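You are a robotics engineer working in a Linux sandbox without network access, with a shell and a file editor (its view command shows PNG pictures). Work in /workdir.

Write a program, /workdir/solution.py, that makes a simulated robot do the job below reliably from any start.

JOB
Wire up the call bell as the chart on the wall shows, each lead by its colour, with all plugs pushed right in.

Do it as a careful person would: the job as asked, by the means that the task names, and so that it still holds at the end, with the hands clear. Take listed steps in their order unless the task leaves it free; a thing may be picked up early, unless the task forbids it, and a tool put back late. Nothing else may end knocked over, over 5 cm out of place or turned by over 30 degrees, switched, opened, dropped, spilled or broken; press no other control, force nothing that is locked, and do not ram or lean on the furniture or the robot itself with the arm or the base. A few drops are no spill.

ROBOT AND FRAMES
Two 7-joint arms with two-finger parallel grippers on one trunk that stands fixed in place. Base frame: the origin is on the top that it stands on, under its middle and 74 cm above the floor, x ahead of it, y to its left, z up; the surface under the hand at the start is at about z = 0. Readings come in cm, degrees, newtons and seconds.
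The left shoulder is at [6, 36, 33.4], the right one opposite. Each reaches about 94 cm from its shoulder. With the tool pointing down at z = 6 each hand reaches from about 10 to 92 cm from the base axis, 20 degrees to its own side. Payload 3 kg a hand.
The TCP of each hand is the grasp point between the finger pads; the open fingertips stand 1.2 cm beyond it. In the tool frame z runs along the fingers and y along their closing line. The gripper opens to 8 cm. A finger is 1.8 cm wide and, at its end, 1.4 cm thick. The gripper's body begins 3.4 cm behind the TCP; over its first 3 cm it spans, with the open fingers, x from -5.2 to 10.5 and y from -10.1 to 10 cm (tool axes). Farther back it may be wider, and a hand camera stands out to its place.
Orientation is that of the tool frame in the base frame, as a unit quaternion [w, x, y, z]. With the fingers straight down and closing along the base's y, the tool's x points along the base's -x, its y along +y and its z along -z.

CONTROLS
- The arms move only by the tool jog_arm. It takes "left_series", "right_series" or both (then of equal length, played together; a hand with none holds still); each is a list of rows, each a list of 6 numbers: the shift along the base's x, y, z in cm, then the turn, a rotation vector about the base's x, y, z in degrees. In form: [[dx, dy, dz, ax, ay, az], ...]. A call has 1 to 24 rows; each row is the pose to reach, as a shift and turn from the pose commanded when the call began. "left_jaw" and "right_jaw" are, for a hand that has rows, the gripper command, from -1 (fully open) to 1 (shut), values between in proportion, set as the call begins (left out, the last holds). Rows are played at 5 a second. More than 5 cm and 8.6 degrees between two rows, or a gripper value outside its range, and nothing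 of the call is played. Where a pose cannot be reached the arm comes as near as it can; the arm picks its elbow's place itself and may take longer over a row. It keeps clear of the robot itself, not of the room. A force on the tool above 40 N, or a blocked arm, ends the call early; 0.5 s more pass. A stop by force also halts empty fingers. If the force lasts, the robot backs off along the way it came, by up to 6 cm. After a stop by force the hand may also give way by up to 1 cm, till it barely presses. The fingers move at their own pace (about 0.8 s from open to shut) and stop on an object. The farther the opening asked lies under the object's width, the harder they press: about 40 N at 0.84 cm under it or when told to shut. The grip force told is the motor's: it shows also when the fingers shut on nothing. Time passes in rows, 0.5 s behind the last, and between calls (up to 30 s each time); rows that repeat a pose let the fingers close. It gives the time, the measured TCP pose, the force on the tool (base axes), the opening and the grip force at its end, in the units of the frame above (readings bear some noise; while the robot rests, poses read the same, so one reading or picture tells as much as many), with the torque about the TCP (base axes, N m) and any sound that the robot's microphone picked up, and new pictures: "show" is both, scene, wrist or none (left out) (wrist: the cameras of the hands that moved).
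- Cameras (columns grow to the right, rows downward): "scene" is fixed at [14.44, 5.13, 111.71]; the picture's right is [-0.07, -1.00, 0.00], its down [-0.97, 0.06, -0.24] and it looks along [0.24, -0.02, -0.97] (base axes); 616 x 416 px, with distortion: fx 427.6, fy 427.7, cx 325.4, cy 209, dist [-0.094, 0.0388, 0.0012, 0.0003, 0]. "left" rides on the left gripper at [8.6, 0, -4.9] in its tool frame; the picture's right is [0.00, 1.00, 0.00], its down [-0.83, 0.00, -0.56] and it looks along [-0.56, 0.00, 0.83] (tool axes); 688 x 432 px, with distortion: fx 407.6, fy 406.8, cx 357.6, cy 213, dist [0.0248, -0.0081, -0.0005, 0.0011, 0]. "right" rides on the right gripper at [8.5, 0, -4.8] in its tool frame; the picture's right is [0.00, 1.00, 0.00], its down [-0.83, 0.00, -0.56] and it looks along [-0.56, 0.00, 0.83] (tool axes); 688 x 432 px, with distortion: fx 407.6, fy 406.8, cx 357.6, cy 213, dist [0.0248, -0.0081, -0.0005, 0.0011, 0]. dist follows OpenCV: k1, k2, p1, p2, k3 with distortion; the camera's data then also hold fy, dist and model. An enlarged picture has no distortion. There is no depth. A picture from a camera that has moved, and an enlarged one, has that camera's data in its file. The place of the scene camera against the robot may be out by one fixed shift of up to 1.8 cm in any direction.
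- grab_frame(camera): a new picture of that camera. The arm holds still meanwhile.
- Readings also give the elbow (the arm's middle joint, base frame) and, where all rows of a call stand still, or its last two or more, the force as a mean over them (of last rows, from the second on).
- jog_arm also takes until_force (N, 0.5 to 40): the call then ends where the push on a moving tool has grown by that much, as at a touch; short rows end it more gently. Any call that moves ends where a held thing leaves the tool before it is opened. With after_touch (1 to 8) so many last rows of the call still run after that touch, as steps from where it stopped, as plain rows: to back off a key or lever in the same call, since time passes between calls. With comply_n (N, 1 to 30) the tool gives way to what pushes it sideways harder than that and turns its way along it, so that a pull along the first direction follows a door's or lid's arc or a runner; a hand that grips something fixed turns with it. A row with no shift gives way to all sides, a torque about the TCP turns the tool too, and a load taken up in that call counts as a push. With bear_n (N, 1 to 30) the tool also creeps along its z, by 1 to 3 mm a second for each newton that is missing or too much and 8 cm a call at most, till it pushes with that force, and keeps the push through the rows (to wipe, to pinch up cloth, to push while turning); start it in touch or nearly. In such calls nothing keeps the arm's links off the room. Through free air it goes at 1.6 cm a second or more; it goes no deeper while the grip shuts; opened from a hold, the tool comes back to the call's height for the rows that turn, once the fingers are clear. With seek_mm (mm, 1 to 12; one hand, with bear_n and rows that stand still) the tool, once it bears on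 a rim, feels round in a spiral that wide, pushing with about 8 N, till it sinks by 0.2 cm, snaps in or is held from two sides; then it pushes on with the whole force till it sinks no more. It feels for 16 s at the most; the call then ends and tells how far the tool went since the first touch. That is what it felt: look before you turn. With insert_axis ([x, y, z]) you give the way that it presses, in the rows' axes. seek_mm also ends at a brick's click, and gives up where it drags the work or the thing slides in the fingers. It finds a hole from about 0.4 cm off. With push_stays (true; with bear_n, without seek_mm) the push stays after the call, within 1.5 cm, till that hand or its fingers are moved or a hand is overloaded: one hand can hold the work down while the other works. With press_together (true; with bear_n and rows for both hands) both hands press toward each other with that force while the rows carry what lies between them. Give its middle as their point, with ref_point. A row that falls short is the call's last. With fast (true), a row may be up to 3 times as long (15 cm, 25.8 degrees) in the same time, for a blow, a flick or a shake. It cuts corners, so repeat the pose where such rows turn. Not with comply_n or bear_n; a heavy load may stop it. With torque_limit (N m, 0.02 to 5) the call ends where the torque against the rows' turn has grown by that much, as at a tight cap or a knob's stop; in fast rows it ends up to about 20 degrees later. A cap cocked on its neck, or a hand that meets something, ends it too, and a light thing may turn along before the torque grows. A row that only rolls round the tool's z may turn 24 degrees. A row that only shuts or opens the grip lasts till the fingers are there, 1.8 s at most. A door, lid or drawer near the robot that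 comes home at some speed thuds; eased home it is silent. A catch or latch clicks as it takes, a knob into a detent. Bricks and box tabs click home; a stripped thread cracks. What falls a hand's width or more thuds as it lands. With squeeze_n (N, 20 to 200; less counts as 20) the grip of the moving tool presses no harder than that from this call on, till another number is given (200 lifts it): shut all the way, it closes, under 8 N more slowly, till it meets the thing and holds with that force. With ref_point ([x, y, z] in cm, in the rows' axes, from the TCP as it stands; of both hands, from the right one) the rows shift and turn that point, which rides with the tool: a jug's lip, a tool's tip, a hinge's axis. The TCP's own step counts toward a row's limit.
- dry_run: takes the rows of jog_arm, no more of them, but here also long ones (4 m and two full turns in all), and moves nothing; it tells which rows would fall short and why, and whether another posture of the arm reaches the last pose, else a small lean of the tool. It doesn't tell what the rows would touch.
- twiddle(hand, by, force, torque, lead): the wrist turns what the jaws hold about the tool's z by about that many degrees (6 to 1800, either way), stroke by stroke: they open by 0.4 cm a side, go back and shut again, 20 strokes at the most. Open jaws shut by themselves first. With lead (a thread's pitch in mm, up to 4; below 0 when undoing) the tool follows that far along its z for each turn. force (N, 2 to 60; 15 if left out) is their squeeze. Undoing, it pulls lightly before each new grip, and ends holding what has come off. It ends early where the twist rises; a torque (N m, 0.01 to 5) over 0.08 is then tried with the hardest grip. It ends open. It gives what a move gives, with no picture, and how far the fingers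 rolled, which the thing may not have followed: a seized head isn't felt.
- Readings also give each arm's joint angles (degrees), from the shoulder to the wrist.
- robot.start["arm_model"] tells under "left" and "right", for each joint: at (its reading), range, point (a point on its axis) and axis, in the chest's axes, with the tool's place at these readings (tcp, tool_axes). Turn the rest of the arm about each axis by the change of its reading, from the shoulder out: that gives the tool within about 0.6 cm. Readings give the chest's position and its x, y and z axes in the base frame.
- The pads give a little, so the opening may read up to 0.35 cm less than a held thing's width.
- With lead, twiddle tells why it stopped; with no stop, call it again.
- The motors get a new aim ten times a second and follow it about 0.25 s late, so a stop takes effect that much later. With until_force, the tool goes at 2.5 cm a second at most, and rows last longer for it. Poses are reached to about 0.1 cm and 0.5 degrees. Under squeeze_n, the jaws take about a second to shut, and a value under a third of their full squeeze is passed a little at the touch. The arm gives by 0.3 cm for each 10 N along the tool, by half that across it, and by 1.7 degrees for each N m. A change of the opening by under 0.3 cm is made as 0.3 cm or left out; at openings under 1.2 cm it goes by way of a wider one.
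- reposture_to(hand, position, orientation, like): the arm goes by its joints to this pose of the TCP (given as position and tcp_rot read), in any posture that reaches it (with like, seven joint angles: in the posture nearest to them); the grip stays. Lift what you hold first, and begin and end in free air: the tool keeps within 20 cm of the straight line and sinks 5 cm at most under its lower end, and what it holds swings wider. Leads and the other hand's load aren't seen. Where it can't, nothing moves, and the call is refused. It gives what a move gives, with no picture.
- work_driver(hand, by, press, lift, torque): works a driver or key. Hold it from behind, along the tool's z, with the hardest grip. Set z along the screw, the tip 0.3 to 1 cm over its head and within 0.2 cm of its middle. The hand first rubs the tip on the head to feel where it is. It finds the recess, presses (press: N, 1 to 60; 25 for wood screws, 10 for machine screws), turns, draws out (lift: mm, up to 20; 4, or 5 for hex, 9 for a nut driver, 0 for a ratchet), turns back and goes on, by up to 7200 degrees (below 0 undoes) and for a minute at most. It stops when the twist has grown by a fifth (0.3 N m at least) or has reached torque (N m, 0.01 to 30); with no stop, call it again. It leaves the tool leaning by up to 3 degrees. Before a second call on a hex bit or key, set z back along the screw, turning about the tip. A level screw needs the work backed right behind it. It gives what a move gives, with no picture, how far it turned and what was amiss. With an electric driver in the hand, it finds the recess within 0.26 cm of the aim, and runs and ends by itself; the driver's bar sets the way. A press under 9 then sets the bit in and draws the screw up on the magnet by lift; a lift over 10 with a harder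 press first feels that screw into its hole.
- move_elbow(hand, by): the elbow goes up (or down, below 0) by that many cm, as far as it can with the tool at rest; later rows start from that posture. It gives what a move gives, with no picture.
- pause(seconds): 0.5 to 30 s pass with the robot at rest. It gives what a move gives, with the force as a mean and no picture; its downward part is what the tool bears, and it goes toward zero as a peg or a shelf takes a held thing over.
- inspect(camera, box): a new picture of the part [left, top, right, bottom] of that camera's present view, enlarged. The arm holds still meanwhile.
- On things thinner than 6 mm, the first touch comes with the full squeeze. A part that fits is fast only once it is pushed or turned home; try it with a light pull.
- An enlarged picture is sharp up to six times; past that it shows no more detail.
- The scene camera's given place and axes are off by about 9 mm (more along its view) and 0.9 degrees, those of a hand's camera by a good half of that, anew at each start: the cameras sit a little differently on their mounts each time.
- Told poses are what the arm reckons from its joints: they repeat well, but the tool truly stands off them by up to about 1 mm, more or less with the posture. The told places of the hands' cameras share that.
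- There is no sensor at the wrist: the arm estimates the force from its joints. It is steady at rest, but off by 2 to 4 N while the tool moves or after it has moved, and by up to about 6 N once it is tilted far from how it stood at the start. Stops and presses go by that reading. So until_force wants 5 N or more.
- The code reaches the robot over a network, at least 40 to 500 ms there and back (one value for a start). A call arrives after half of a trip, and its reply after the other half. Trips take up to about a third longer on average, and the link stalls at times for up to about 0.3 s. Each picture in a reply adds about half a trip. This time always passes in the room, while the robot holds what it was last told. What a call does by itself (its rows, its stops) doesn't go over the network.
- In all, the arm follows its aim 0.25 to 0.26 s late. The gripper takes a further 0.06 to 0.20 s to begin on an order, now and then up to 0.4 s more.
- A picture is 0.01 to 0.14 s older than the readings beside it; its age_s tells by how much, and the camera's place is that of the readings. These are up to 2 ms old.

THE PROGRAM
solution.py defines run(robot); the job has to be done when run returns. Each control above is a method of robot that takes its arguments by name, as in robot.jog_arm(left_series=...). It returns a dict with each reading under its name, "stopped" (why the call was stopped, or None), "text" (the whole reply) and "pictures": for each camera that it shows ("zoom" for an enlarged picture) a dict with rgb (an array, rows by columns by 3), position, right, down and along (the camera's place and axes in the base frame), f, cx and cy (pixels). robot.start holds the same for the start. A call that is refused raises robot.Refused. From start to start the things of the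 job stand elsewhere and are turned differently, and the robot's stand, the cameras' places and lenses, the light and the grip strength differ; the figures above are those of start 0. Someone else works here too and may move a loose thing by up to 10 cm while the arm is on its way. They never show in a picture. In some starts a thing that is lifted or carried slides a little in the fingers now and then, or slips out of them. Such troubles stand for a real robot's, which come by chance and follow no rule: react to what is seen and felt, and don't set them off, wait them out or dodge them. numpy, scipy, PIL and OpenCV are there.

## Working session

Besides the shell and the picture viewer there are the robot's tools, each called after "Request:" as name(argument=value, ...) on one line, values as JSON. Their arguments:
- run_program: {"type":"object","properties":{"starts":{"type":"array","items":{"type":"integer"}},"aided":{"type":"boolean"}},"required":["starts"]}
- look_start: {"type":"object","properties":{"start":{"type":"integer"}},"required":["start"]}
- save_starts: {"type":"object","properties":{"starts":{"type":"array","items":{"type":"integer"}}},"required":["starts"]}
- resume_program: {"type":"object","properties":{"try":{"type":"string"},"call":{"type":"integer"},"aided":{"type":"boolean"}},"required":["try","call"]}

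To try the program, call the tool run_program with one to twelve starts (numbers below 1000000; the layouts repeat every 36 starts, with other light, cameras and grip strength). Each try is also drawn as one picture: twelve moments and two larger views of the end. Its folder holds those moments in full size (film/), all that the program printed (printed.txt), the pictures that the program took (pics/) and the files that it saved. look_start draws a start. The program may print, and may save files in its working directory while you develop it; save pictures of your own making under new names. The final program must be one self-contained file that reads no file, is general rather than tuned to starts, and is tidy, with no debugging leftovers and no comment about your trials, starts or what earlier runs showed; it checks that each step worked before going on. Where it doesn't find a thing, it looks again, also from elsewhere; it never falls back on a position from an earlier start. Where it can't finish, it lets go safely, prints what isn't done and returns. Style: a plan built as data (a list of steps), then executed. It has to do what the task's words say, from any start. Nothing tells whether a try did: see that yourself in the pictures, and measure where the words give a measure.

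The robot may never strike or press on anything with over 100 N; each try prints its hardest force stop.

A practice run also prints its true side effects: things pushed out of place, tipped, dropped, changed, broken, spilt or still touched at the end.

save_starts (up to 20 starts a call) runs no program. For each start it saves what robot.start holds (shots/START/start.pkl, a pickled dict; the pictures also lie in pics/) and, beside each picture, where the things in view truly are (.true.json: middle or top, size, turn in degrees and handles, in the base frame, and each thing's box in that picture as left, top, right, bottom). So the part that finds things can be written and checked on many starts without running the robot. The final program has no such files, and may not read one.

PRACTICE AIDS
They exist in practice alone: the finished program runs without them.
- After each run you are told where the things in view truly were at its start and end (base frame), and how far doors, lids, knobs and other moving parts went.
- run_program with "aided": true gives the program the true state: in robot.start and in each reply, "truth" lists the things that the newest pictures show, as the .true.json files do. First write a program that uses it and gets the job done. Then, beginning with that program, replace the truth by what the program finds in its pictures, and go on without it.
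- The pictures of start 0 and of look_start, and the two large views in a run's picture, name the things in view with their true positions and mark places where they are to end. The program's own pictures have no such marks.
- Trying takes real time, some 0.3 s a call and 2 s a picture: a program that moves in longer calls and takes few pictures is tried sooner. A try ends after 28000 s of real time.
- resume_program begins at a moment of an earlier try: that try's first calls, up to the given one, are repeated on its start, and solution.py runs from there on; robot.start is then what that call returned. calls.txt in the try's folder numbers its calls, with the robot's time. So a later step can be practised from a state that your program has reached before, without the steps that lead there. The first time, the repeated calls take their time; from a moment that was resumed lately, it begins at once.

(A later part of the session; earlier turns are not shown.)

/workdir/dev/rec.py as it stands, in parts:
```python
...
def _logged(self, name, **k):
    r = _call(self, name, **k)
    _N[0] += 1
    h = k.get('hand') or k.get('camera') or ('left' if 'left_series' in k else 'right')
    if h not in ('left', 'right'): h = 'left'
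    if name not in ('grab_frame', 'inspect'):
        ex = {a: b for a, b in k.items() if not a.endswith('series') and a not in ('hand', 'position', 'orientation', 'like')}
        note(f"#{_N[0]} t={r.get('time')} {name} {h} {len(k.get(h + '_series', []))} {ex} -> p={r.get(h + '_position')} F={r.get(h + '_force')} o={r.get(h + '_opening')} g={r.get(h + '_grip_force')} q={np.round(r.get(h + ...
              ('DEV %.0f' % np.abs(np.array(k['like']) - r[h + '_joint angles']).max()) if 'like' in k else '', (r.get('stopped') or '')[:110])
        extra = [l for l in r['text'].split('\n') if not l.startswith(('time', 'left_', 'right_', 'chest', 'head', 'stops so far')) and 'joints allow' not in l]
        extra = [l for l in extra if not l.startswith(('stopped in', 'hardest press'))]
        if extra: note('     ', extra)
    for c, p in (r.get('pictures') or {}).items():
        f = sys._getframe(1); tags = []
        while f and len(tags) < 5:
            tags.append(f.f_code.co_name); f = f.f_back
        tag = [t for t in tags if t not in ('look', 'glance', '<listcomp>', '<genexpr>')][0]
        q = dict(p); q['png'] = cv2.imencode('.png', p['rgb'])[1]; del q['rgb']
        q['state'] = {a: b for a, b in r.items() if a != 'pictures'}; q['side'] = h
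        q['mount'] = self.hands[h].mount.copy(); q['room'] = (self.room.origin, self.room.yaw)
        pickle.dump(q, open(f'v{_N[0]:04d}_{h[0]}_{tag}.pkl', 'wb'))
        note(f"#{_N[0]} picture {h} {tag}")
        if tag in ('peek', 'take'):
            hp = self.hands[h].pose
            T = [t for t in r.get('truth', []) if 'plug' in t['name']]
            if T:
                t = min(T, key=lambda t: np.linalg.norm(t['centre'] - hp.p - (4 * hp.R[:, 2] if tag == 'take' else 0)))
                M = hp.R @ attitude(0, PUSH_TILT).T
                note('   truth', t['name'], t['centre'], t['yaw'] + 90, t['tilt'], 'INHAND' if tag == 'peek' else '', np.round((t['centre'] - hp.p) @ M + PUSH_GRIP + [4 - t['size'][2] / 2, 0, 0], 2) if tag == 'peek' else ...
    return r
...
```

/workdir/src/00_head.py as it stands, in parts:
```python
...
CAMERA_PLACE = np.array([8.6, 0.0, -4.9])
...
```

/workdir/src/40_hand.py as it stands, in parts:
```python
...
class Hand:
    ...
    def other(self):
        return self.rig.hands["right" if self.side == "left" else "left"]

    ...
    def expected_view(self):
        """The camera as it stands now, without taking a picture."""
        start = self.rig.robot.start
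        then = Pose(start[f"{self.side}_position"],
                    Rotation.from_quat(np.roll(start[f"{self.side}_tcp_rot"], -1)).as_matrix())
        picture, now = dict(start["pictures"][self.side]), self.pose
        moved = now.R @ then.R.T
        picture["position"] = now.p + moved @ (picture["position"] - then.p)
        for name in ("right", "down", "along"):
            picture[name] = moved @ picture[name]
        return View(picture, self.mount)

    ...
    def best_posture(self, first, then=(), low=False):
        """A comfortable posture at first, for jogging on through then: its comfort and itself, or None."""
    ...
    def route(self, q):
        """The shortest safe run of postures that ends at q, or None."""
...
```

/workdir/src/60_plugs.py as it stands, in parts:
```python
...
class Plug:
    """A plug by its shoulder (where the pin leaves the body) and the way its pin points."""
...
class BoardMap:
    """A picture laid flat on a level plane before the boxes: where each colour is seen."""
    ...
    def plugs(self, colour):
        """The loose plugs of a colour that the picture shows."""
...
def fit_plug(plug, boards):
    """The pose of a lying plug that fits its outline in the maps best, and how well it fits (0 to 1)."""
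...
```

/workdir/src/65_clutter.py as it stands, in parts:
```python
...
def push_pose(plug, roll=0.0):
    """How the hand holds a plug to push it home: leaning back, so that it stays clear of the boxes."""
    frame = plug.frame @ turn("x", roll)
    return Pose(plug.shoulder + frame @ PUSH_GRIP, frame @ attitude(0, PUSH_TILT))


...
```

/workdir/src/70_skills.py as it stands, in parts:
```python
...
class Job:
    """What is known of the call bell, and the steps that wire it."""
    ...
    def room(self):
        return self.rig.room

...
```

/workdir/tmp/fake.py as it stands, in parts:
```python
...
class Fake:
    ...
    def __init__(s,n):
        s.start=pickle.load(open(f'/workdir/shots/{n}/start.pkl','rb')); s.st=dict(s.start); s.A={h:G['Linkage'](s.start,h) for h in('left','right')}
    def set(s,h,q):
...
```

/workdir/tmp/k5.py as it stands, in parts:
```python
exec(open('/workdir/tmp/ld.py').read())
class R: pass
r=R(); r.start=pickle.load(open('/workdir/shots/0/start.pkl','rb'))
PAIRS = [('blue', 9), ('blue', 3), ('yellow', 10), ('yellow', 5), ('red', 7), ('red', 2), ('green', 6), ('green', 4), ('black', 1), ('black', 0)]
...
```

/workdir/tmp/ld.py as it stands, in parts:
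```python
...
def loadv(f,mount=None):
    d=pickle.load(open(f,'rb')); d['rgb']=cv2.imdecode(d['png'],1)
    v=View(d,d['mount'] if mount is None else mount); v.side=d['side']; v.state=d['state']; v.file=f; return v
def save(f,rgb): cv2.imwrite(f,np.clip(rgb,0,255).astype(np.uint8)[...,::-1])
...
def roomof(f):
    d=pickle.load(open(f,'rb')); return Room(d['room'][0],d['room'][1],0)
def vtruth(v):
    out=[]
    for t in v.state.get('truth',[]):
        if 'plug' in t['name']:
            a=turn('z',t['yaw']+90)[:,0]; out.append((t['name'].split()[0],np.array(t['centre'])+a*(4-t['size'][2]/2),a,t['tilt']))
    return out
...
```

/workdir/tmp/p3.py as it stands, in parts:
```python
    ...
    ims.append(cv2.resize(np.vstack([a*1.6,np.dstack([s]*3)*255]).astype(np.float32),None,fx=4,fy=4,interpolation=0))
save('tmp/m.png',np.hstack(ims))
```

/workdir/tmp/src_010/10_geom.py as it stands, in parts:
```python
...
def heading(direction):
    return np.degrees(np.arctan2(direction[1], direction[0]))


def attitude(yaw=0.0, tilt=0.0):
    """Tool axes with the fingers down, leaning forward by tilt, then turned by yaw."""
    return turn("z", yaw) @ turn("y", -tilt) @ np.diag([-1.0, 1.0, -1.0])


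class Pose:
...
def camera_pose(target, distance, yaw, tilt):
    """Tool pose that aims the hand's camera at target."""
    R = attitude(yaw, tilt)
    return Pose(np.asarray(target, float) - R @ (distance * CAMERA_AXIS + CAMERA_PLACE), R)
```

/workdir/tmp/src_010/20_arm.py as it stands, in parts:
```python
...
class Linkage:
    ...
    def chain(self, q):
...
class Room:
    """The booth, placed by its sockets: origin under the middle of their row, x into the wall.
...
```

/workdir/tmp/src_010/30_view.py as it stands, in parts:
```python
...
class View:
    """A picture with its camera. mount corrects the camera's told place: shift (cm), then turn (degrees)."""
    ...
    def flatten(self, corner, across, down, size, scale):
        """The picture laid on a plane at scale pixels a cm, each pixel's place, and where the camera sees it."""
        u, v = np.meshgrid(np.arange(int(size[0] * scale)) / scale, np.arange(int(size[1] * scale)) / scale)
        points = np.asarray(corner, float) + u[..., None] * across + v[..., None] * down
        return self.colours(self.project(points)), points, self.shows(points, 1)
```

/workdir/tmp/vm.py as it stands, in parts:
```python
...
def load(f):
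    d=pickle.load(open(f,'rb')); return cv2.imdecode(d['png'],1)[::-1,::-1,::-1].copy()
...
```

Request:
run_program(starts=[8,1])

```text
start 8: the program crashed; ended at 1351 s after 596 calls; force stops 1, the hardest at 40 N; side effects: none; picture: runs/011_start8/film.png
truly, at the start (base frame, cm): black lead middle [26.4, 25.8, 0.9]; black plug middle [38.0, 29.0, 1.3], turned -91.0 degrees; black plug middle [37.9, 22.2, 1.3], turned -91.0 degrees; green lead middle [28.0, 12.1, 0.9]; green plug middle [40.9, 14.3, 1.3], turned -95.0 degrees; green plug middle [40.2, 7.5, 1.3], turned -95.0 degrees; red lead middle [27.0, 0.6, 0.9]; red plug middle [39.9, 2.3, 1.3], turned -98.0 degrees; red plug middle [39.0, -4.4, 1.3], turned -98.0 degrees; yellow lead middle [28.5, -12.6, 0.9]; yellow plug middle [40.7, -8.1, 1.3], turned -85.0 degrees; yellow plug middle [41.3, -14.9, 1.3], turned -85.0 degrees; blue lead middle [24.3, -24.1, 0.8]; blue plug middle [36.8, -20.6, 1.3], turned -89.0 degrees; blue plug middle [36.9, -27.3, 1.3], turned -89.0 degrees
truly, at the end (base frame, cm): black lead middle [37.5, 24.7, 3.1]; black plug middle [48.5, 30.4, 5.3], turned -88.0 degrees; black plug middle [49.0, 19.5, 5.1], turned -90.0 degrees; green lead middle [36.2, 2.2, 1.9]; green plug middle [39.1, 20.9, 1.3], turned -16.0 degrees; green plug middle [50.0, -7.5, 5.1], turned -90.0 degrees; red lead middle [39.6, 1.1, 2.9]; red plug middle [50.0, 14.0, 5.1], turned -90.0 degrees; red plug middle [50.0, -12.0, 5.1], turned -90.0 degrees; yellow lead middle [39.7, -12.4, 2.8]; yellow plug middle [50.0, 0.5, 5.1], turned -90.0 degrees; yellow plug middle [50.0, -25.5, 5.1], turned -90.0 degrees; blue lead middle [33.2, 3.9, 1.9]; blue plug middle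 [50.0, 9.5, 5.1], turned -90.0 degrees; blue plug middle [30.9, -14.1, 1.3], turned -174.0 degrees
green a green plug lies where it cannot be taken
blue a blue plug lies where it cannot be taken
black the black plugs were not found again
black neither arm can look from [46. 44. 20.]
black neither arm can look from [46. 44. 20.]
green a green plug lies where it cannot be taken
black the plug did not snap in
black the right arm has no free way
black the right arm has no free way
blue a blue plug lies where it cannot be taken
filled 7 calls 594 cpu 109
Traceback (most recent call last):
  File "solution.py", line 1276, in run
    job.glance(job.hands_for(y), [Pose(job.room.world([x, y, 28]), attitude()) for x in (-1, -3, -5)])
    ~~~~~~~~~~^^^^^^^^^^^^^^^^^^^^^^^^^^^^^^^^^^^^^^^^^^^^^^^^^^^^^^^^^^^^^^^^^^^^^^^^^^^^^^^^^^^^^^^^
  File "solution.py", line 955, in glance
    hand.swing(pose, q)
    ~~~~~~~~~~^^^^^^^^^
  File "solution.py", line 426, in swing
    self.travel(q)
    ~~~~~~~~~~~^^^
  File "solution.py", line 409, in travel
    raise Setback(f"the {self.side} arm has no free way")
<run_path>.Setback: the right arm has no free way

start 1: the program crashed; ended at 1101 s after 466 calls; force stops 0; side effects: none; picture: runs/011_start1/film.png
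truly, at the start (base frame, cm): black lead middle [34.1, 23.7, 0.9]; black plug middle [45.9, 26.1, 1.3], turned -95.0 degrees; black plug middle [45.3, 19.3, 1.3], turned -95.0 degrees; green lead middle [31.2, 9.0, 0.9]; green plug middle [42.9, 14.8, 1.3], turned -79.0 degrees; green plug middle [44.2, 8.1, 1.3], turned -79.0 degrees; red lead middle [21.9, -4.4, 0.8]; red plug middle [33.3, 2.3, 1.3], turned -74.0 degrees; red plug middle [34.8, -4.4, 1.3], turned -75.0 degrees; yellow lead middle [31.8, -5.8, 0.9]; yellow plug middle [43.2, 0.4, 1.3], turned -77.0 degrees; yellow plug middle [44.8, -6.2, 1.3], turned -77.0 degrees; blue lead middle [31.2, -23.6, 0.9]; blue plug middle [43.9, -20.6, 1.3], turned -92.0 degrees; blue plug middle [43.7, -27.4, 1.3], turned -92.0 degrees
truly, at the end (base frame, cm): black lead middle [37.7, 24.7, 3.0]; black plug middle [48.9, 30.5, 5.2], turned -89.0 degrees; black plug middle [49.0, 19.5, 5.1], turned -89.0 degrees; green lead middle [37.9, -0.8, 2.8]; green plug middle [50.0, 5.0, 5.1], turned -90.0 degrees; green plug middle [50.0, -7.5, 5.1], turned -90.0 degrees; red lead middle [39.6, 1.0, 3.0]; red plug middle [50.0, 14.0, 5.1], turned -90.0 degrees; red plug middle [50.0, -12.0, 5.1], turned -90.0 degrees; yellow lead middle [39.6, -12.3, 2.8]; yellow plug middle [50.0, 0.5, 5.1], turned -90.0 degrees; yellow plug middle [50.0, -25.5, 5.1], turned -90.0 degrees; blue lead middle [36.4, -1.0, 1.9]; blue plug middle [50.0, 9.5, 5.1], turned -90.0 degrees; blue plug middle [41.1, -18.8, 1.3], turned -150.0 degrees
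green the plug did not snap in
blue a blue plug lies where it cannot be taken
black the black plugs were not found again
black the black plugs were not found again
black the black plugs were not found again
blue a blue plug lies where it cannot be taken
filled 9 calls 465 cpu 159
Traceback (most recent call last):
  File "solution.py", line 1276, in run
    job.glance(job.hands_for(y), [Pose(job.room.world([x, y, 28]), attitude()) for x in (-1, -3, -5)])
    ~~~~~~~~~~^^^^^^^^^^^^^^^^^^^^^^^^^^^^^^^^^^^^^^^^^^^^^^^^^^^^^^^^^^^^^^^^^^^^^^^^^^^^^^^^^^^^^^^^
  File "solution.py", line 955, in glance
    hand.swing(pose, q)
    ~~~~~~~~~~^^^^^^^^^
  File "solution.py", line 426, in swing
    self.travel(q)
    ~~~~~~~~~~~^^^
  File "solution.py", line 409, in travel
    raise Setback(f"the {self.side} arm has no free way")
<run_path>.Setback: the right arm has no free way
```

```bash
cd /workdir; cat > tmp/ov.sh <<'E'
#!/bin/bash
for r in "$@"; do echo "## $r"; awk '/^#[0-9]/{n=$1} /^=====|SETBACK|^   plug|moving|ORDER|HOOKED|leant|CHECK/{print n, $0}' $r/log.txt | sed 's/array//g; s/np.float64//g; s/  */ /g; s/out \[-\?0\. -\?0\. -\?0\.\] //' | cut -c1-170; done
E
chmod +x tmp/ov.sh; tmp/ov.sh runs/011*
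```

```text
## runs/011_start1
#44 ORDER ('yellow', 'red', 'green', 'blue', 'black')
#44 ===== yellow 0
#53 plug yellow [45.3 -6. 1.3] 13 to -25 push 0.0 ('left', 0.0) cable 13 [(([43.8, 0.6, 1.3]), 41, (0.0))]
#77 plug yellow [43.6 1.1 1.3] 37 to 1 push 0.0 ('left', -0.0) cable 13 []
#92 ===== red 0
#103 plug red [33.8 2.5 1.3] 16 to 14 push 0.0 ('right', -0.0) cable 13 [(([40. , -6.7, 1.3]), -45, (199.5))]
#103 moving lever 3 crowd 0.4 awk 2.3 [40. -6.7 1.3] -> [ 41.5 -11.6 1.3] -7 trouble 0.0
#124 plug red [34. 3. 1.3] 27 to 14 push 0.0 ('right', -0.0) cable 13 []
#147 plug red [ 40.5 -11.6 1.4] -48 to -12 push 1.2 ('left', 0.0) cable 13 []
#160 ===== green 0
#174 plug green [44.8 8.3 1.3] 12 to -7 push 13.9 ('left', 0.0) cable 13 [(([43.5, 14.9, 1.3]), 35, (70.2))]
#174 moving lever 0.0 crowd 0.0 awk 1.0 [44.8 8.3 1.3] -> [44.8 4.9 1.3] -1 trouble 0.0
#193 plug green [44.8 5. 1.3] -1 to -7 push 0.0 ('left', 0.0) cable 13 [(([43.5, 14.9, 1.3]), 35, (35.4))]
#193 moving lever 3 crowd 0.0 awk 2.3 [43.5 14.9 1.3] -> [37.5 14.8 1.3] 5 trouble 0.0
#211 plug green [44.8 5. 1.3] -1 to -7 push 0.0 ('left', 0.0) cable 13 [(([38.6, 15.8, 1.3]), 54, (0.0))]
#224 SETBACK the plug did not snap in
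#227 ===== green 1
#238 plug green [44.7 6. 1.3] 13 to -7 push 0.0 ('left', 0.0) cable 13 [(([38.9, 16.4, 1.3]), 51, (0.0))]
#263 plug green [38.8 16.5 1.3] 58 to 5 push 3.6 ('right', -0.0) cable 13 []
#263 moving lever 0.0 crowd 2.6 awk 2.8 [38.8 16.5 1.3] -> [40.4 19.5 1.3] 55 trouble 0.0
#282 plug green [40.4 19.4 1.3] 61 to 5 push 2.8 ('right', -0.0) cable 13 []
#295 ===== blue 0
#306 plug blue [ 44.4 -20.6 1.3] -2 to 10 push 72.5 ('left', -0.0) cable 13 [(([ 44.2, -27.3, 1.3]), -62, (61.0))]
#306 moving lever 0.0 crowd 0.1 awk 1.1 [ 44.4 -20.6 1.3] -> [ 42.9 -14.2 1.3] 11 trouble 0.0
#328 plug blue [ 42.8 -14.2 1.3] 12 to 10 push 0.0 ('left', -0.0) cable 13 [(([ 44.2, -27.3, 1.3]), -62, (46.2))]
#328 moving lever 2 crowd 0.0 awk 2.0 [ 44.2 -27.3 1.3] -> [ 38.2 -25.7 1.3] 2 trouble 0.0
#346 plug blue [ 42.8 -14.2 1.3] 14 to 10 push 0.0 ('left', -0.0) cable 13 [(([ 38.5, -26.1, 1.3]), -70, (0.0))]
#371 plug blue [ 41.3 -19.2 1.3] -60 to -21 push 49.2 None cable 13 []
#371 SETBACK a blue plug lies where it cannot be taken
#371 ===== black 0
#382 SETBACK the black plugs were not found again
#382 ===== black 1
#391 SETBACK the black plugs were not found again
#391 ===== black 2
#400 SETBACK the black plugs were not found again
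#407 ORDER ('black', 'blue')
#407 ===== black 0
#418 plug black [47. 19.3 1.3] -5 to 20 push 0.0 ('right', -0.0) cable 13 [(([47.6, 26.1, 1.3]), -11, (0.0))]
#440 plug black [47.7 26.2 1.3] -4 to 31 push 0.0 ('right', -0.0) cable 13 []
#453 ===== blue 0
#465 plug blue [ 41.3 -19.2 1.4] -59 to -21 push 53.7 None cable 13 []
#465 SETBACK a blue plug lies where it cannot be taken
## runs/011_start8
#43 ORDER ('yellow', 'red', 'green', 'blue', 'black')
#43 ===== yellow 0
#52 plug yellow [41.3 -8.1 1.3] 5 to 0 push 4.6 ('left', -0.0) cable 13 [(([ 41.9, -14.8, 1.3]), -27, (0.0))]
#52 moving lever 0.0 crowd 0.0 awk 0.8 [41.3 -8.1 1.3] -> [44.3 -9.7 1.3] -1 trouble 0.0
#71 plug yellow [44.3 -9.7 1.3] -2 to 0 push 0.0 ('right', -0.0) cable 13 [(([ 41.9, -14.8, 1.3]), -27, (0.4))]
#97 plug yellow [ 42.5 -15.9 1.3] -34 to -25 push 0.0 ('left', 0.0) cable 13 []
#110 ===== red 0
#121 plug red [40.5 2.2 1.3] -8 to 14 push 0.0 ('right', -0.0) cable 13 [(([39.6, -4.5, 1.3]), -41, (42.0))]
#121 moving lever 2 crowd 0.0 awk 2.0 [39.6 -4.5 1.3] -> [35.1 -2.8 1.3] 0 trouble 0.0
#143 plug red [40.4 2.2 1.3] -8 to 14 push 0.0 ('right', -0.0) cable 13 [(([35.4, -3.1, 1.3]), -54, (0.0))]
#167 plug red [36.3 -5.1 1.3] -56 to -12 push 1.3 ('left', 0.0) out [-1.6 2.4 -0. ] cable 13 []
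#180 ===== green 0
#191 plug green [40.8 7.5 1.3] -6 to -7 push 87.7 ('right', 0.0) cable 13 [(([41.5, 14.3, 1.3]), 42, (35.5))]
#191 moving lever 2 crowd 0.0 awk 2.0 [40.8 7.5 1.3] -> [36.3 10.7 1.3] 4 trouble 0.0
#209 plug green [36.6 10.6 1.3] 5 to -7 push 5.2 ('right', 0.0) cable 11 [(([41.5, 14.2, 1.3]), 42, (28.2))]
#209 moving lever 0.0 crowd 0.0 awk 1.5 [36.6 10.6 1.3] -> [33.6 9. 1.3] -1 trouble 0.0
#228 plug green [34. 8.5 1.3] -4 to -7 push 0.0 ('right', 0.0) cable 10 [(([41.3, 14.1, 1.3]), 42, (24.2))]
#228 moving lever 0.0 crowd 0.0 awk 0.2 [41.3 14.1 1.3] -> [38.3 15.9 1.3] 0 trouble 0.0
#247 plug green [34.2 8.3 1.3] -10 to -7 push 0.0 ('right', 0.0) out [-1.1 0.2 -0. ] cable 12 [(([38.2, 15.8, 1.3]), 56, (0.0))]
#269 plug green [38.2 16.4 1.3] 59 to 5 push 5.9 ('right', -0.0) cable 13 []
#269 moving lever 9 crowd 0.0 awk 4.6 [38.2 16.4 1.3] -> [33.7 8.8 1.3] 57 trouble 0.0
#287 plug green [33. 9. 1.3] 68 to 5 push 4.7 ('right', -0.0) cable 13 []
#287 moving lever 2 crowd 0.0 awk 2.7 [33. 9. 1.3] -> [31.7 5.9 1.3] 61 trouble 0.0
#305 plug green [31.4 6.3 1.3] 70 to 5 push 4.3 None cable 13 []
#305 moving lever 0.0 crowd 0.6 awk 2.1 [31.4 6.3 1.3] -> [33. 9.2 1.3] 63 trouble 0.0
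#324 plug green [32.9 9.2 1.3] 66 to 5 push 4.5 ('right', -0.0) cable 13 []
#324 moving lever 0.0 crowd 0.1 awk 2.0 [32.9 9.2 1.3] -> [34.5 12.2 1.3] 62 trouble 0.0
#343 plug green [34.4 12.2 1.3] 64 to 5 push 11.4 ('right', -0.0) cable 13 []
#343 moving lever 0.0 crowd 0.1 awk 2.0 [34.4 12.2 1.3] -> [36. 15.1 1.3] 61 trouble 0.0
#353 SETBACK a green plug lies where it cannot be taken
#353 ===== blue 0
#363 plug blue [ 37.4 -20.5 1.3] 1 to 10 push 0.0 ('left', -0.0) out [-2.9 -0. 0. ] cable 13 [(([ 37.4, -27.3, 1.3]), -70, (0.0))]
#385 plug blue [ 36. -21.5 1.3] -75 to -21 push 49.5 ('left', 0.0) cable 6 []
#385 SETBACK a blue plug lies where it cannot be taken
#385 ===== black 0
#402 plug black [39.6 22.3 1.3] -1 to 20 push 0.0 ('right', -0.0) cable 11 [(([39.7, 29.1, 1.3]), 24, (0.0))]
#424 SETBACK the black plugs were not found again
#424 ===== black 1
#434 SETBACK neither arm can look from [46. 44. 20.]
#434 ===== black 2
#434 SETBACK neither arm can look from [46. 44. 20.]
#441 ORDER ('green', 'black', 'blue')
#441 ===== green 0
#451 plug green [36. 15.2 1.3] 66 to 5 push 8.6 ('right', -0.0) cable 13 []
#451 moving lever 1 crowd 0.2 awk 3.7 [36. 15.2 1.3] -> [34.3 21.2 1.3] 74 trouble 0.0
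#469 plug green [33.9 21.3 1.3] 80 to 5 push 69.4 ('right', -0.0) cable 13 []
#469 moving lever 0.0 crowd 0.2 awk 3.2 [33.9 21.3 1.3] -> [37.1 25.7 1.3] 75 trouble 0.0
#488 plug green [37. 25. 1.3] 84 to 5 push 17.1 None cable 13 []
#488 moving lever 0.0 crowd 0.9 awk 3.2 [37. 25. 1.3] -> [38.6 27.9 1.3] 77 trouble 0.0
#510 plug green [39. 24.7 1.3] 84 to 5 push 12.3 None cable 11 []
#510 moving lever 0.0 crowd 2.2 awk 3.2 [39. 24.7 1.3] -> [37.6 29.2 1.3] 80 trouble 0.0
#532 plug green [39.2 21.4 1.3] 74 to 5 push 54.4 None cable 6 []
#532 SETBACK a green plug lies where it cannot be taken
#532 ===== black 0
#544 plug black [42.9 33.6 1.3] 30 to 31 push 0.0 ('right', -0.0) cable 13 []
#555 SETBACK the plug did not snap in
#558 ===== black 1
#567 SETBACK the right arm has no free way
#567 ===== black 2
#567 SETBACK the right arm has no free way
#567 ===== blue 0
#576 plug blue [ 35.7 -19.5 1.3] -78 to -21 push 52.0 ('left', 0.0) cable 12 []
#576 moving lever 7 crowd 3.8 awk 4.9 [ 35.7 -19.5 1.3] -> [ 29.8 -16.5 1.3] -74 trouble 0.0
#594 plug blue [ 30.9 -14.6 1.3] -83 to -21 push 21.1 ('left', 0.0) cable 11 []
#594 SETBACK a blue plug lies where it cannot be taken
```

View /workdir/runs/011_start8/film.png

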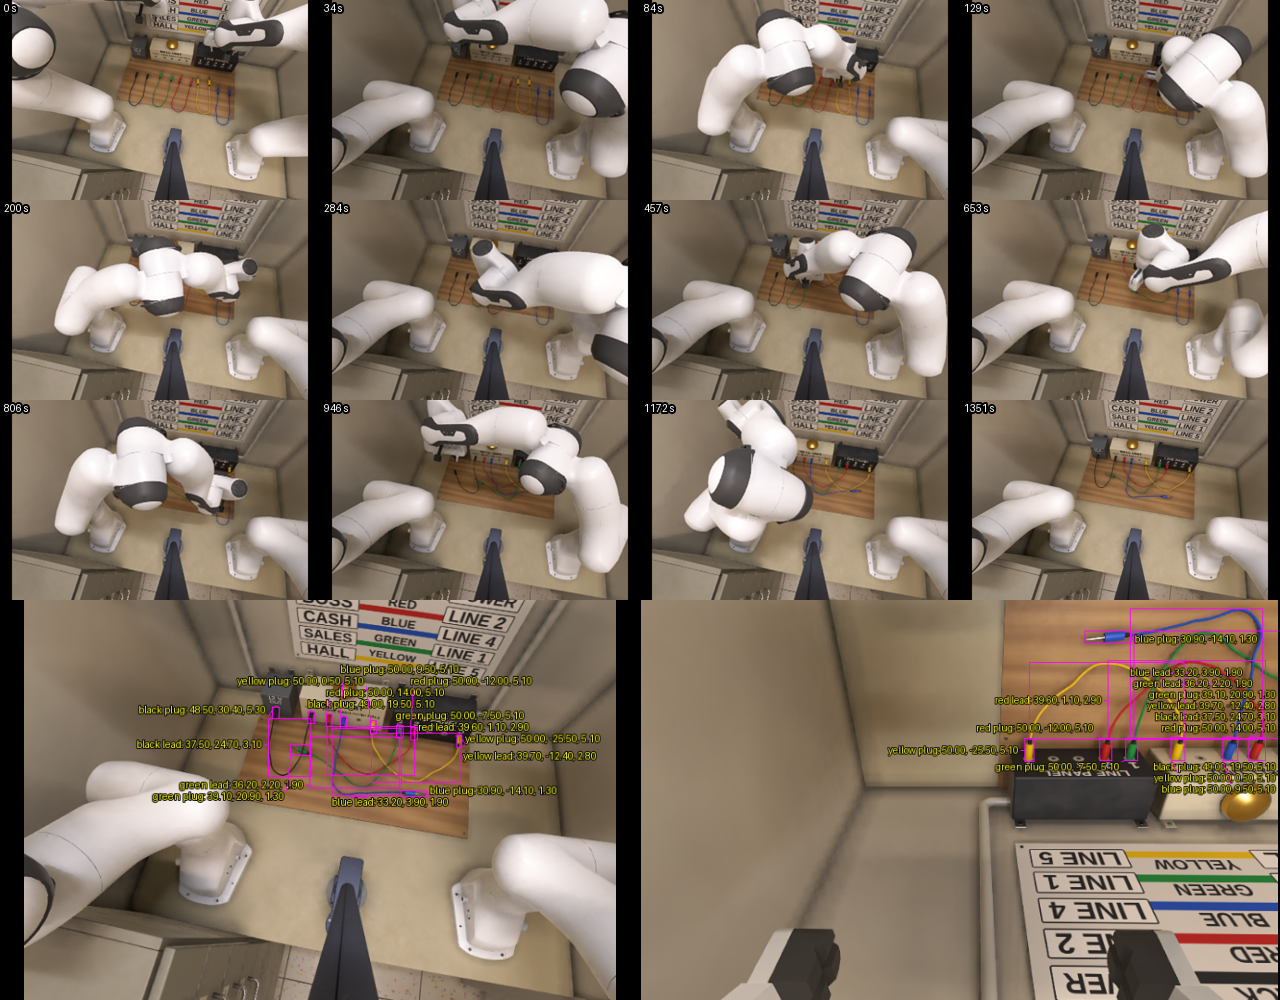

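```bash
cd /workdir && cat > tmp/sv.py <<'E'
# usage: sv.py run:call ...   top view laid flat with clutter (dots by height) and finger zone
exec(open('/workdir/tmp/ld.py').read())
ims=[]
for a in sys.argv[1:]:
    r,n=a.split(':'); n=int(n); r=glob.glob(f'runs/{r}')[0]
    fs=[f for f in sorted(glob.glob(r+'/v*_study.pkl')) if int(os.path.basename(f)[1:5])<=n][-3:]
    s=pickle.load(open(f'{r}/s{n:04d}.pk','rb')); plug=Plug(*s['plug']); v=loadv(fs[0]); room=roomof(fs[0])
    S=16; c=np.r_[plug.middle[:2]+[11,13],1.3]
    im,pts,seen=v.flatten(c,np.array([0,-1,0.]),np.array([-1,0,0.]),(26,22),S); im=np.ascontiguousarray(np.clip(im*1.25,0,255)*seen[...,None]).astype(np.uint8)
    px=lambda p:(int((c[1]-p[1])*S),int((c[0]-p[0])*S))
    cl=s['clutter'].astype(float)
    for p in cl[np.argsort(cl[:,2])]:
        cv2.circle(im,px(p),1,(255,255,255) if p[2]<1.4 else (0,255,255) if p[2]<2.6 else (255,0,255),-1)
    for p in s['cable']: cv2.circle(im,px(p),3,(255,128,0),1)
    g=push_pose(plug)
    for z in (1.2,-3):
        cv2.polylines(im,[np.array([px(g.p+g.R@[x,y*(2.55+0.25*(1.2-z)),z]) for x,y in((-.9,-1),(-.9,1),(.9,1),(.9,-1))])],True,(0,0,0),1)
    cv2.putText(im,a,(4,14),0,0.5,(255,255,255),1); ims.append(im)
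while len(ims)%3: ims.append(ims[0]*0)
save('tmp/m.png',np.vstack([np.hstack(ims[i:i+3]) for i in range(0,len(ims),3)]))
E
python3 tmp/sv.py 011*8:52 011*8:209 011*8:269 011*8:287 011*8:343 011*8:385 011*t1:103 011*t1:263 011*t1:371
```

```text
(no output)
```

View /workdir/tmp/m.png

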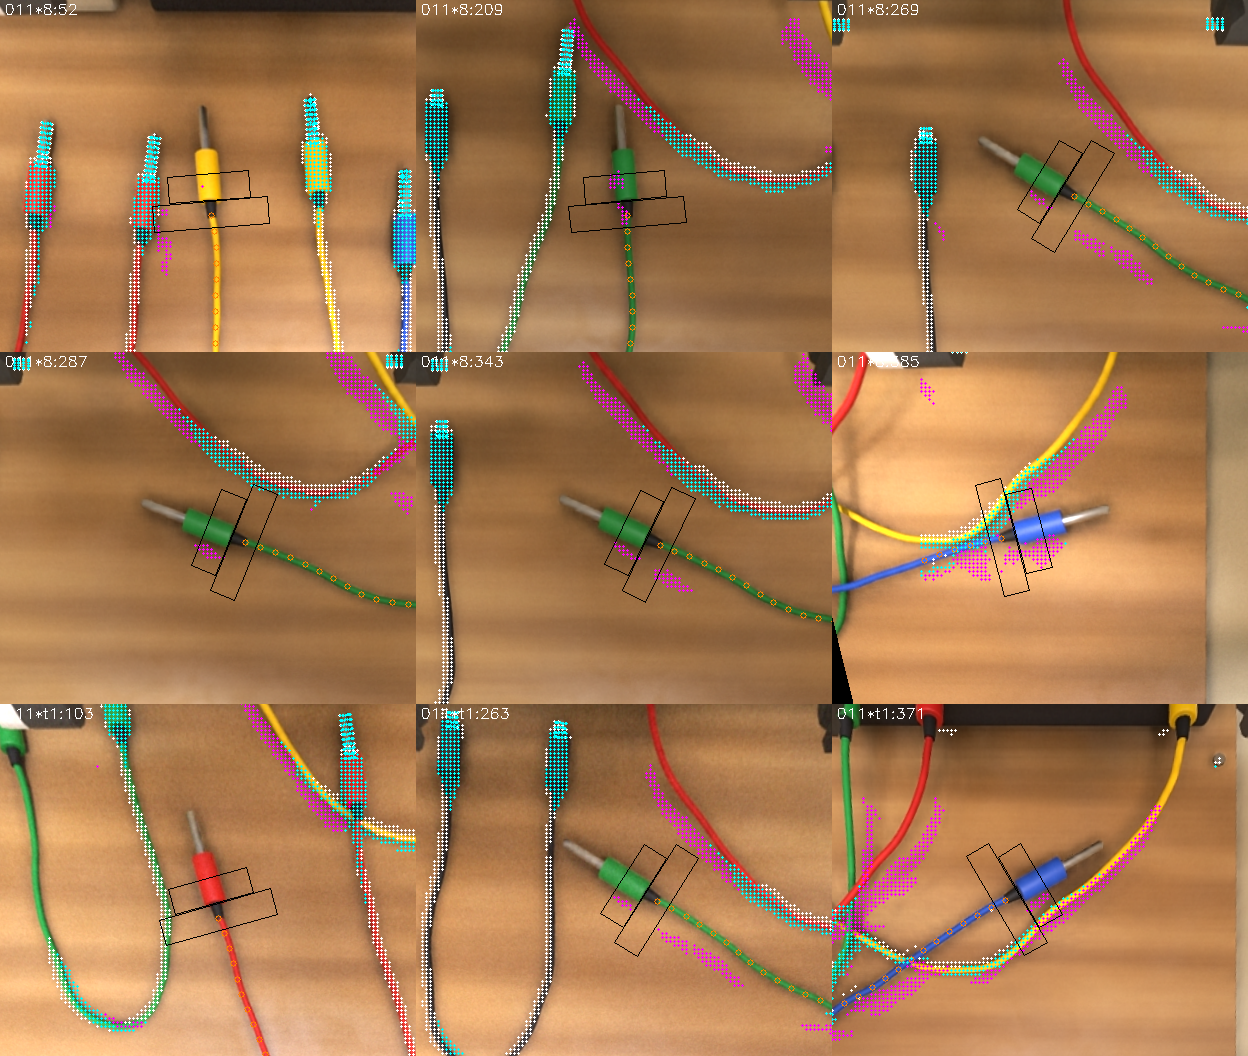

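```bash
cd /workdir && p(){ awk -v a=$2 -v b=$3 '/^#[0-9]/{n=substr($1,2)+0} n>=a&&n<=b' $1/log.txt | grep -v ' picture ' | sed 's/jog_arm //; s/stopped in row//; s/; the commanded.*//' | cut -c1-250; }; p runs/011_start1 215 227; p runs/011_start8 548 568; ls runs/011_start8/v04[0-3]* runs/011_start1/v03[7-9]* runs/011_start1/v04[01]*
```

```text
#215 t=463.7 left 3 {'left_jaw': 0.42500000000000004} -> p=[40.31, 5.15, 12.27] F=[0.4, -0.7, -2.5] o=2.38 g=0.1 q=[99, 14, -59, 151, -49, 5, 89]  
#216 t=467.1 left 5 {'until_force': 8.0} -> p=[40.24, 5.13, 6.27] F=[0.5, 1.8, -1.2] o=2.38 g=0.1 q=[93, 29, -52, 149, -44, -8, 92]  
#218 t=470.4 left 12 {'until_force': 8.0} -> p=[42.11, 5.12, 2.16] F=[-0.1, -0.5, 0.4] o=2.38 g=0.0 q=[87, 39, -46, 144, -42, -13, 92]  
#219 t=471.8 left 3 {'left_jaw': 1.0} -> p=[42.11, 5.12, 2.15] F=[0.0, -0.6, 0.8] o=1.25 g=40.6 q=[87, 39, -46, 144, -42, -13, 92]  
#220 t=482.4 left 14 {'until_force': 10.0} -> p=[44.23, -7.44, 5.93] F=[0.9, -2.4, 0.6] o=1.25 g=40.7 q=[78, 33, -28, 128, -28, 9, 83]  
#222 t=485.0 left 15 {'until_force': 8.0} -> p=[46.18, -7.47, 5.88] F=[3.7, -3.0, -0.3] o=1.25 g=41.1 q=[74, 34, -27, 126, -27, 9, 80]   9 (left hand): the force on the tool changed by as much as was asked
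#223 t=488.0 left 2 {'bear_n': 28, 'seek_mm': 4, 'insert_axis': [0.9999986082593076, -0.0016683762907180853, -0.0]} -> p=[46.96, -7.57, 5.94] F=[0.6, -0.2, 1.1] o=1.25 g=41.1 q=[71, 34, -23, 124, -25, 13, 77]   2 (left hand): it sank and bears again,
      ['the left tool went since the first touch: [0.56, -0.12, 0.04]']
#224 t=499.4 left 13 {'until_force': 16.0} -> p=[42.14, 5.05, 2.57] F=[-0.7, 1.6, -0.4] o=1.25 g=40.8 q=[87, 38, -46, 144, -40, -12, 92]  
SETBACK the plug did not snap in
#225 t=500.8 left 3 {'left_jaw': 0.4} -> p=[42.14, 5.06, 2.57] F=[-0.6, 1.7, -0.2] o=2.44 g=0.1 q=[87, 38, -46, 145, -40, -12, 92]  
#226 t=503.6 left 4 {'until_force': 10.0} -> p=[40.3, 5.07, 6.66] F=[0.4, -0.1, 1.2] o=2.44 g=0.0 q=[94, 28, -52, 150, -41, -7, 90]  
#227 t=510.5 left 8 {'until_force': 10.0, 'left_jaw': 0.4} -> p=[40.31, 5.07, 21.0] F=[1.0, 0.5, -2.1] o=2.44 g=0.0 q=[103, -14, -62, 150, -61, 32, 91]  
===== green 1
#549 t=1235.1 right 11 {'until_force': 8.0} -> p=[40.56, 32.16, 2.11] F=[0.8, -1.2, 0.0] o=2.26 g=0.1 q=[80, 60, -20, 84, 2, 20, 42]  
#550 t=1236.7 right 3 {'right_jaw': 1.0} -> p=[40.56, 32.16, 2.12] F=[0.9, -1.2, 0.2] o=1.29 g=25.4 q=[81, 60, -20, 84, 2, 20, 42]  
#551 t=1244.6 right 14 {'until_force': 10.0} -> p=[46.27, 30.55, 5.96] F=[1.0, -0.3, -0.3] o=1.29 g=25.0 q=[82, 62, -29, 74, 5, 38, 66]  
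#553 t=1246.5 right 8 {'until_force': 8.0} -> p=[47.29, 30.51, 5.9] F=[1.6, -0.6, -1.4] o=1.29 g=24.5 q=[81, 63, -29, 72, 5, 39, 66]   6 (right hand): the force on the tool changed by as much as was asked
#554 t=1263.6 right 2 {'bear_n': 28, 'seek_mm': 4, 'insert_axis': [0.999997621216847, -0.002181183313573891, -0.0]} -> p=[47.59, 30.39, 6.32] F=[-8.5, 9.2, -1.5] o=1.29 g=24.7 q=[80, 62, -27, 73, 4, 38, 65]  
      ['the right tool went since the first touch: [0.21, -0.14, 0.43]']
#555 t=1264.8 right 13 {'until_force': 16.0} -> p=[47.57, 30.38, 6.24] F=[0.6, 2.9, -4.2] o=1.29 g=24.9 q=[80, 62, -27, 74, 4, 37, 65]   1 (right hand): the force on the tool changed by as much as was asked
SETBACK the plug did not snap in
#556 t=1266.6 right 3 {'right_jaw': 0.4} -> p=[47.54, 30.37, 6.33] F=[0.5, 0.7, -1.9] o=2.41 g=0.0 q=[80, 62, -27, 74, 4, 37, 65]  
#557 t=1269.3 right 4 {'until_force': 10.0} -> p=[45.75, 30.23, 10.43] F=[1.1, -0.8, -0.9] o=2.41 g=0.0 q=[83, 55, -28, 79, 3, 39, 66]  
#558 t=1274.8 right 7 {'until_force': 10.0, 'right_jaw': 0.4} -> p=[45.77, 30.19, 20.98] F=[1.0, -0.8, -1.4] o=2.41 g=0.1 q=[84, 46, -30, 80, 0, 47, 64]  
===== black 1
#559 t=1276.5 reposture_to right 0 {} -> p=[38.09, 32.76, 19.88] F=[1.7, -1.0, -1.4] o=2.41 g=0.2 q=[76, 59, -31, 50, 40, 86, 50] DEV 1 
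#560 t=1278.3 right 3 {'right_jaw': -1.0} -> p=[38.08, 32.75, 19.85] F=[1.6, -1.0, -1.3] o=7.99 g=0.1 q=[76, 59, -31, 50, 40, 86, 50]  
#562 t=1282.0 reposture_to right 0 {} -> p=[34.01, -0.01, 31.99] F=[0.1, 0.6, -2.4] o=7.99 g=0.1 q=[46, -15, 6, 137, 2, 58, 51] DEV 2 
#563 t=1284.1 reposture_to right 0 {} -> p=[27.94, -35.0, 60.03] F=[0.4, 0.0, -1.6] o=7.99 g=0.0 q=[2, -52, 0, 121, 0, 111, 3] DEV 0 
#564 t=1286.2 reposture_to left 0 {} -> p=[45.2, 40.09, 19.86] F=[0.7, 0.6, 1.3] o=2.37 g=0.1 q=[17, -6, -23, 144, -4, 57, -2] DEV 2 
#565 t=1287.9 left 3 {'left_jaw': -1.0} -> p=[45.18, 40.09, 19.86] F=[0.6, 0.6, 1.2] o=7.99 g=0.1 q=[17, -6, -23, 144, -4, 57, -2]  
#567 t=1290.5 reposture_to left 0 {} -> p=[28.0, 34.99, 60.04] F=[2.3, 0.1, 1.1] o=7.99 g=0.1 q=[3, -52, 0, 121, 0, 110, 3] DEV 0 
SETBACK the right arm has no free way
===== black 2
SETBACK the right arm has no free way
===== blue 0
#568 t=1294.4 reposture_to left 0 {} -> p=[32.21, -20.06, 19.82] F=[1.0, 0.0, 1.0] o=7.99 g=0.0 q=[85, 28, -27, 103, 29, 64, 44] DEV 2 
runs/011_start1/v0371_l_study.pkl
runs/011_start1/v0376_r_study.pkl
runs/011_start1/v0379_r_study.pkl
runs/011_start1/v0382_r_study.pkl
runs/011_start1/v0385_r_study.pkl
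runs/011_start1/v0388_r_study.pkl
runs/011_start1/v0391_r_study.pkl
runs/011_start1/v0394_r_study.pkl
runs/011_start1/v0397_r_study.pkl
runs/011_start1/v0400_r_study.pkl
runs/011_start1/v0403_r_scan_board.pkl
runs/011_start1/v0407_l_scan_board.pkl
runs/011_start1/v0412_r_study.pkl
runs/011_start1/v0415_r_study.pkl
runs/011_start1/v0418_r_study.pkl
runs/011_start8/v0402_r_study.pkl
runs/011_start8/v0406_r_take.pkl
runs/011_start8/v0410_r_peek.pkl
runs/011_start8/v0418_r_study.pkl
runs/011_start8/v0421_r_study.pkl
runs/011_start8/v0424_r_study.pkl
runs/011_start8/v0429_l_study.pkl
runs/011_start8/v0434_r_study.pkl
runs/011_start8/v0437_r_scan_board.pkl
```

```bash
cd /workdir && cat > tmp/bv.py <<'E'
# usage: bv.py colour files...: map, share and detections
exec(open('/workdir/tmp/ld.py').read())
c=sys.argv[1]; ims=[]
for f in sys.argv[2:]:
    v=loadv(f); room=roomof(f); b=BoardMap(v,room)
    rgb=v.flatten(b.corner,-room.left,-room.inward,(96,46),10)[0]*1.3*(0.4+0.6*b.seen[...,None])
    sh=np.repeat(b.shares[c][...,None]*255,3,2)
    cols=np.flatnonzero(b.seen.any(0)); m=int(np.median(np.nonzero(b.seen)[1])); lo=max(0,min(m-220,960-440))
    P=b.plugs(c); print(f[-22:],[(np.round(p.shoulder,1).tolist(),round(heading(p.axis)),round(fit_plug(p,[b])[1],2)) for p in P],'truth',[np.round(t[1],1).tolist() for t in vtruth(v) if t[0]==c])
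    ims.append(np.vstack([rgb[:230,lo:lo+440],sh[:230,lo:lo+440]]))
while len(ims)%3: ims.append(ims[0]*0)
save('tmp/m.png',np.vstack([np.hstack(ims[i:i+3]) for i in range(0,len(ims),3)]))
E
python3 tmp/bv.py black runs/011_start8/v04{18,21,24,29}* runs/011_start1/v0{376,412}*
```

```text
art8/v0418_r_study.pkl [([48.2, 13.8, 1.3], -91, np.float64(0.72)), ([48.1, 44.1, 1.3], 90, np.float64(0.76)), ([40.6, 30.9, 1.3], 30, np.float64(0.9))] truth []
art8/v0421_r_study.pkl [([40.6, 30.9, 1.3], 30, np.float64(0.91))] truth []
art8/v0424_r_study.pkl [([49.2, 41.9, 1.3], -88, np.float64(0.95)), ([49.2, 14.8, 1.3], -90, np.float64(0.92)), ([40.6, 30.9, 1.3], 29, np.float64(0.9))] truth []
art8/v0429_l_study.pkl [([40.6, 31.1, 1.3], 31, np.float64(0.81))] truth []
art1/v0376_r_study.pkl [] truth []
art1/v0412_r_study.pkl [([47.6, 26.1, 1.3], -5, np.float64(0.86)), ([47.0, 19.3, 1.3], -5, np.float64(0.89))] truth []
```

View /workdir/tmp/m.png

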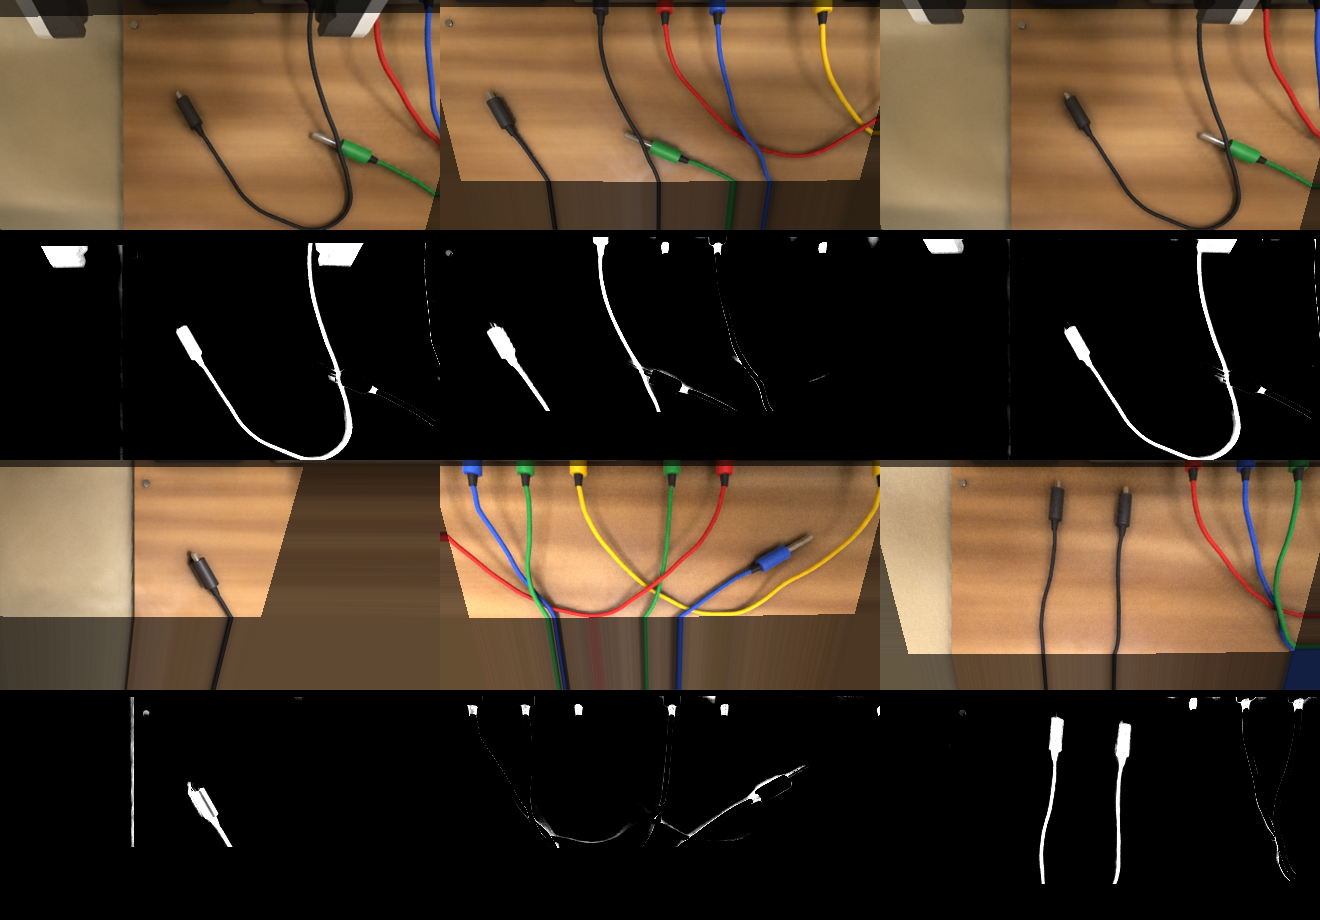

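```bash
cd /workdir && cat > tmp/k6.py <<'E'
exec(open('/workdir/tmp/ld.py').read())
L=[]
for n in range(36):
    s=pickle.load(open(f'/workdir/shots/{n}/start.pkl','rb'))
    for h in ('left','right'):
        P=Pose(s[h+'_position'],Rotation.from_quat(np.roll(s[h+'_tcp_rot'],-1)).as_matrix()); v=View(s['pictures'][h])
        L.append(np.r_[(v.eye-P.p)@P.R,v.axes[2]@P.R,v.axes@(P.p+P.R@[0.9,0,1.2]-v.eye),v.focal[0],v.centre,v.rgb.shape[:2]])
L=np.array(L); print(L.min(0),L.max(0),sep='\n')
class R: pass
r=R(); r.start=pickle.load(open('/workdir/shots/0/start.pkl','rb'))
job=Job(r); job.rig.room=Room([50.5,2.5,0],0,0)
def ok(h,pose,frm):
    job.rig.state=dict(r.start); job.rig.state[h.other.side+'_joint angles']=h.other.rest
    def put(q):
        p=h.arm.chain(q)[0]; job.rig.state.update({h.side+'_joint angles':q,h.side+'_position':p.p,h.side+'_tcp_rot':np.roll(Rotation.from_matrix(p.R).as_quat(),1)})
    put(frm); c,q=h.best_posture(pose)
    if q is None: return '.',frm
    rt=h.route(q); return ('x' if rt is None else str(len(rt))),q
for x in (45,38,31):
  for y in (30,15,0,-15,-28):
    row=''
    for h in job.hands:
        m=np.array([x,y,1.3]); a,q=ok(h,camera_pose(m,27,0,-8),h.rest); row+=' '+h.side[0]+a+' '
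        for yaw in (135,110,90,65,-65,-90,-110,-135): row+=ok(h,camera_pose(m,27,yaw,0),q)[0]+(' ' if yaw==65 else '')
    print(x,'%3d'%y,row)
R_=attitude(180,-14)
for y in (33,22,10,0,-10,-24):
    print(y,[ok(h,Pose(np.array([49.7,y,27])-R_@CAMERA_PLACE,R_),h.rest)[0] for h in job.hands],[ok(h,Pose([49.5,y,28],attitude()),h.rest)[0] for h in job.hands])
E
python3 tmp/k6.py
```

```text
[  8.37  -0.1   -4.89  -0.56  -0.     0.83  -0.09   2.87   8.99 407.6  357.6  213.   432.   688.  ]
[  8.72   0.09  -4.59  -0.56   0.     0.83   0.1    3.08   9.39 407.6  357.6  213.   432.   688.  ]
45  30  l1 x111 1111 r2 1111 ....
45  15  l2 2111 1111 r1 1111 1112
45   0  l2 2121 1111 r1 1111 1212
45 -15  l1 x111 1111 r2 1111 1122
45 -28  l2 ...1 1111 r1 1111 111x
38  30  l1 1111 1111 r2 1111 1211
38  15  l2 1111 1111 r1 1111 1111
38   0  l2 1111 1111 r1 1111 1111
38 -15  l1 1111 1111 r2 1111 1111
38 -28  l2 1121 1111 r1 1111 1111
31  30  l. 111. ...1 r1 1111 2211
31  15  l1 22.1 .111 r1 1111 1111
31   0  l2 1111 1111 r1 1111 1111
31 -15  l1 1111 1111 r1 111. 1222
31 -28  l1 1112 1111 r. 1... .1.1
33 ['1', '2'] ['1', '.']
22 ['1', '2'] ['1', '2']
10 ['2', '2'] ['2', '2']
0 ['2', '1'] ['2', '2']
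-10 ['2', '2'] ['2', '2']
-24 ['2', '1'] ['x', '1']
```

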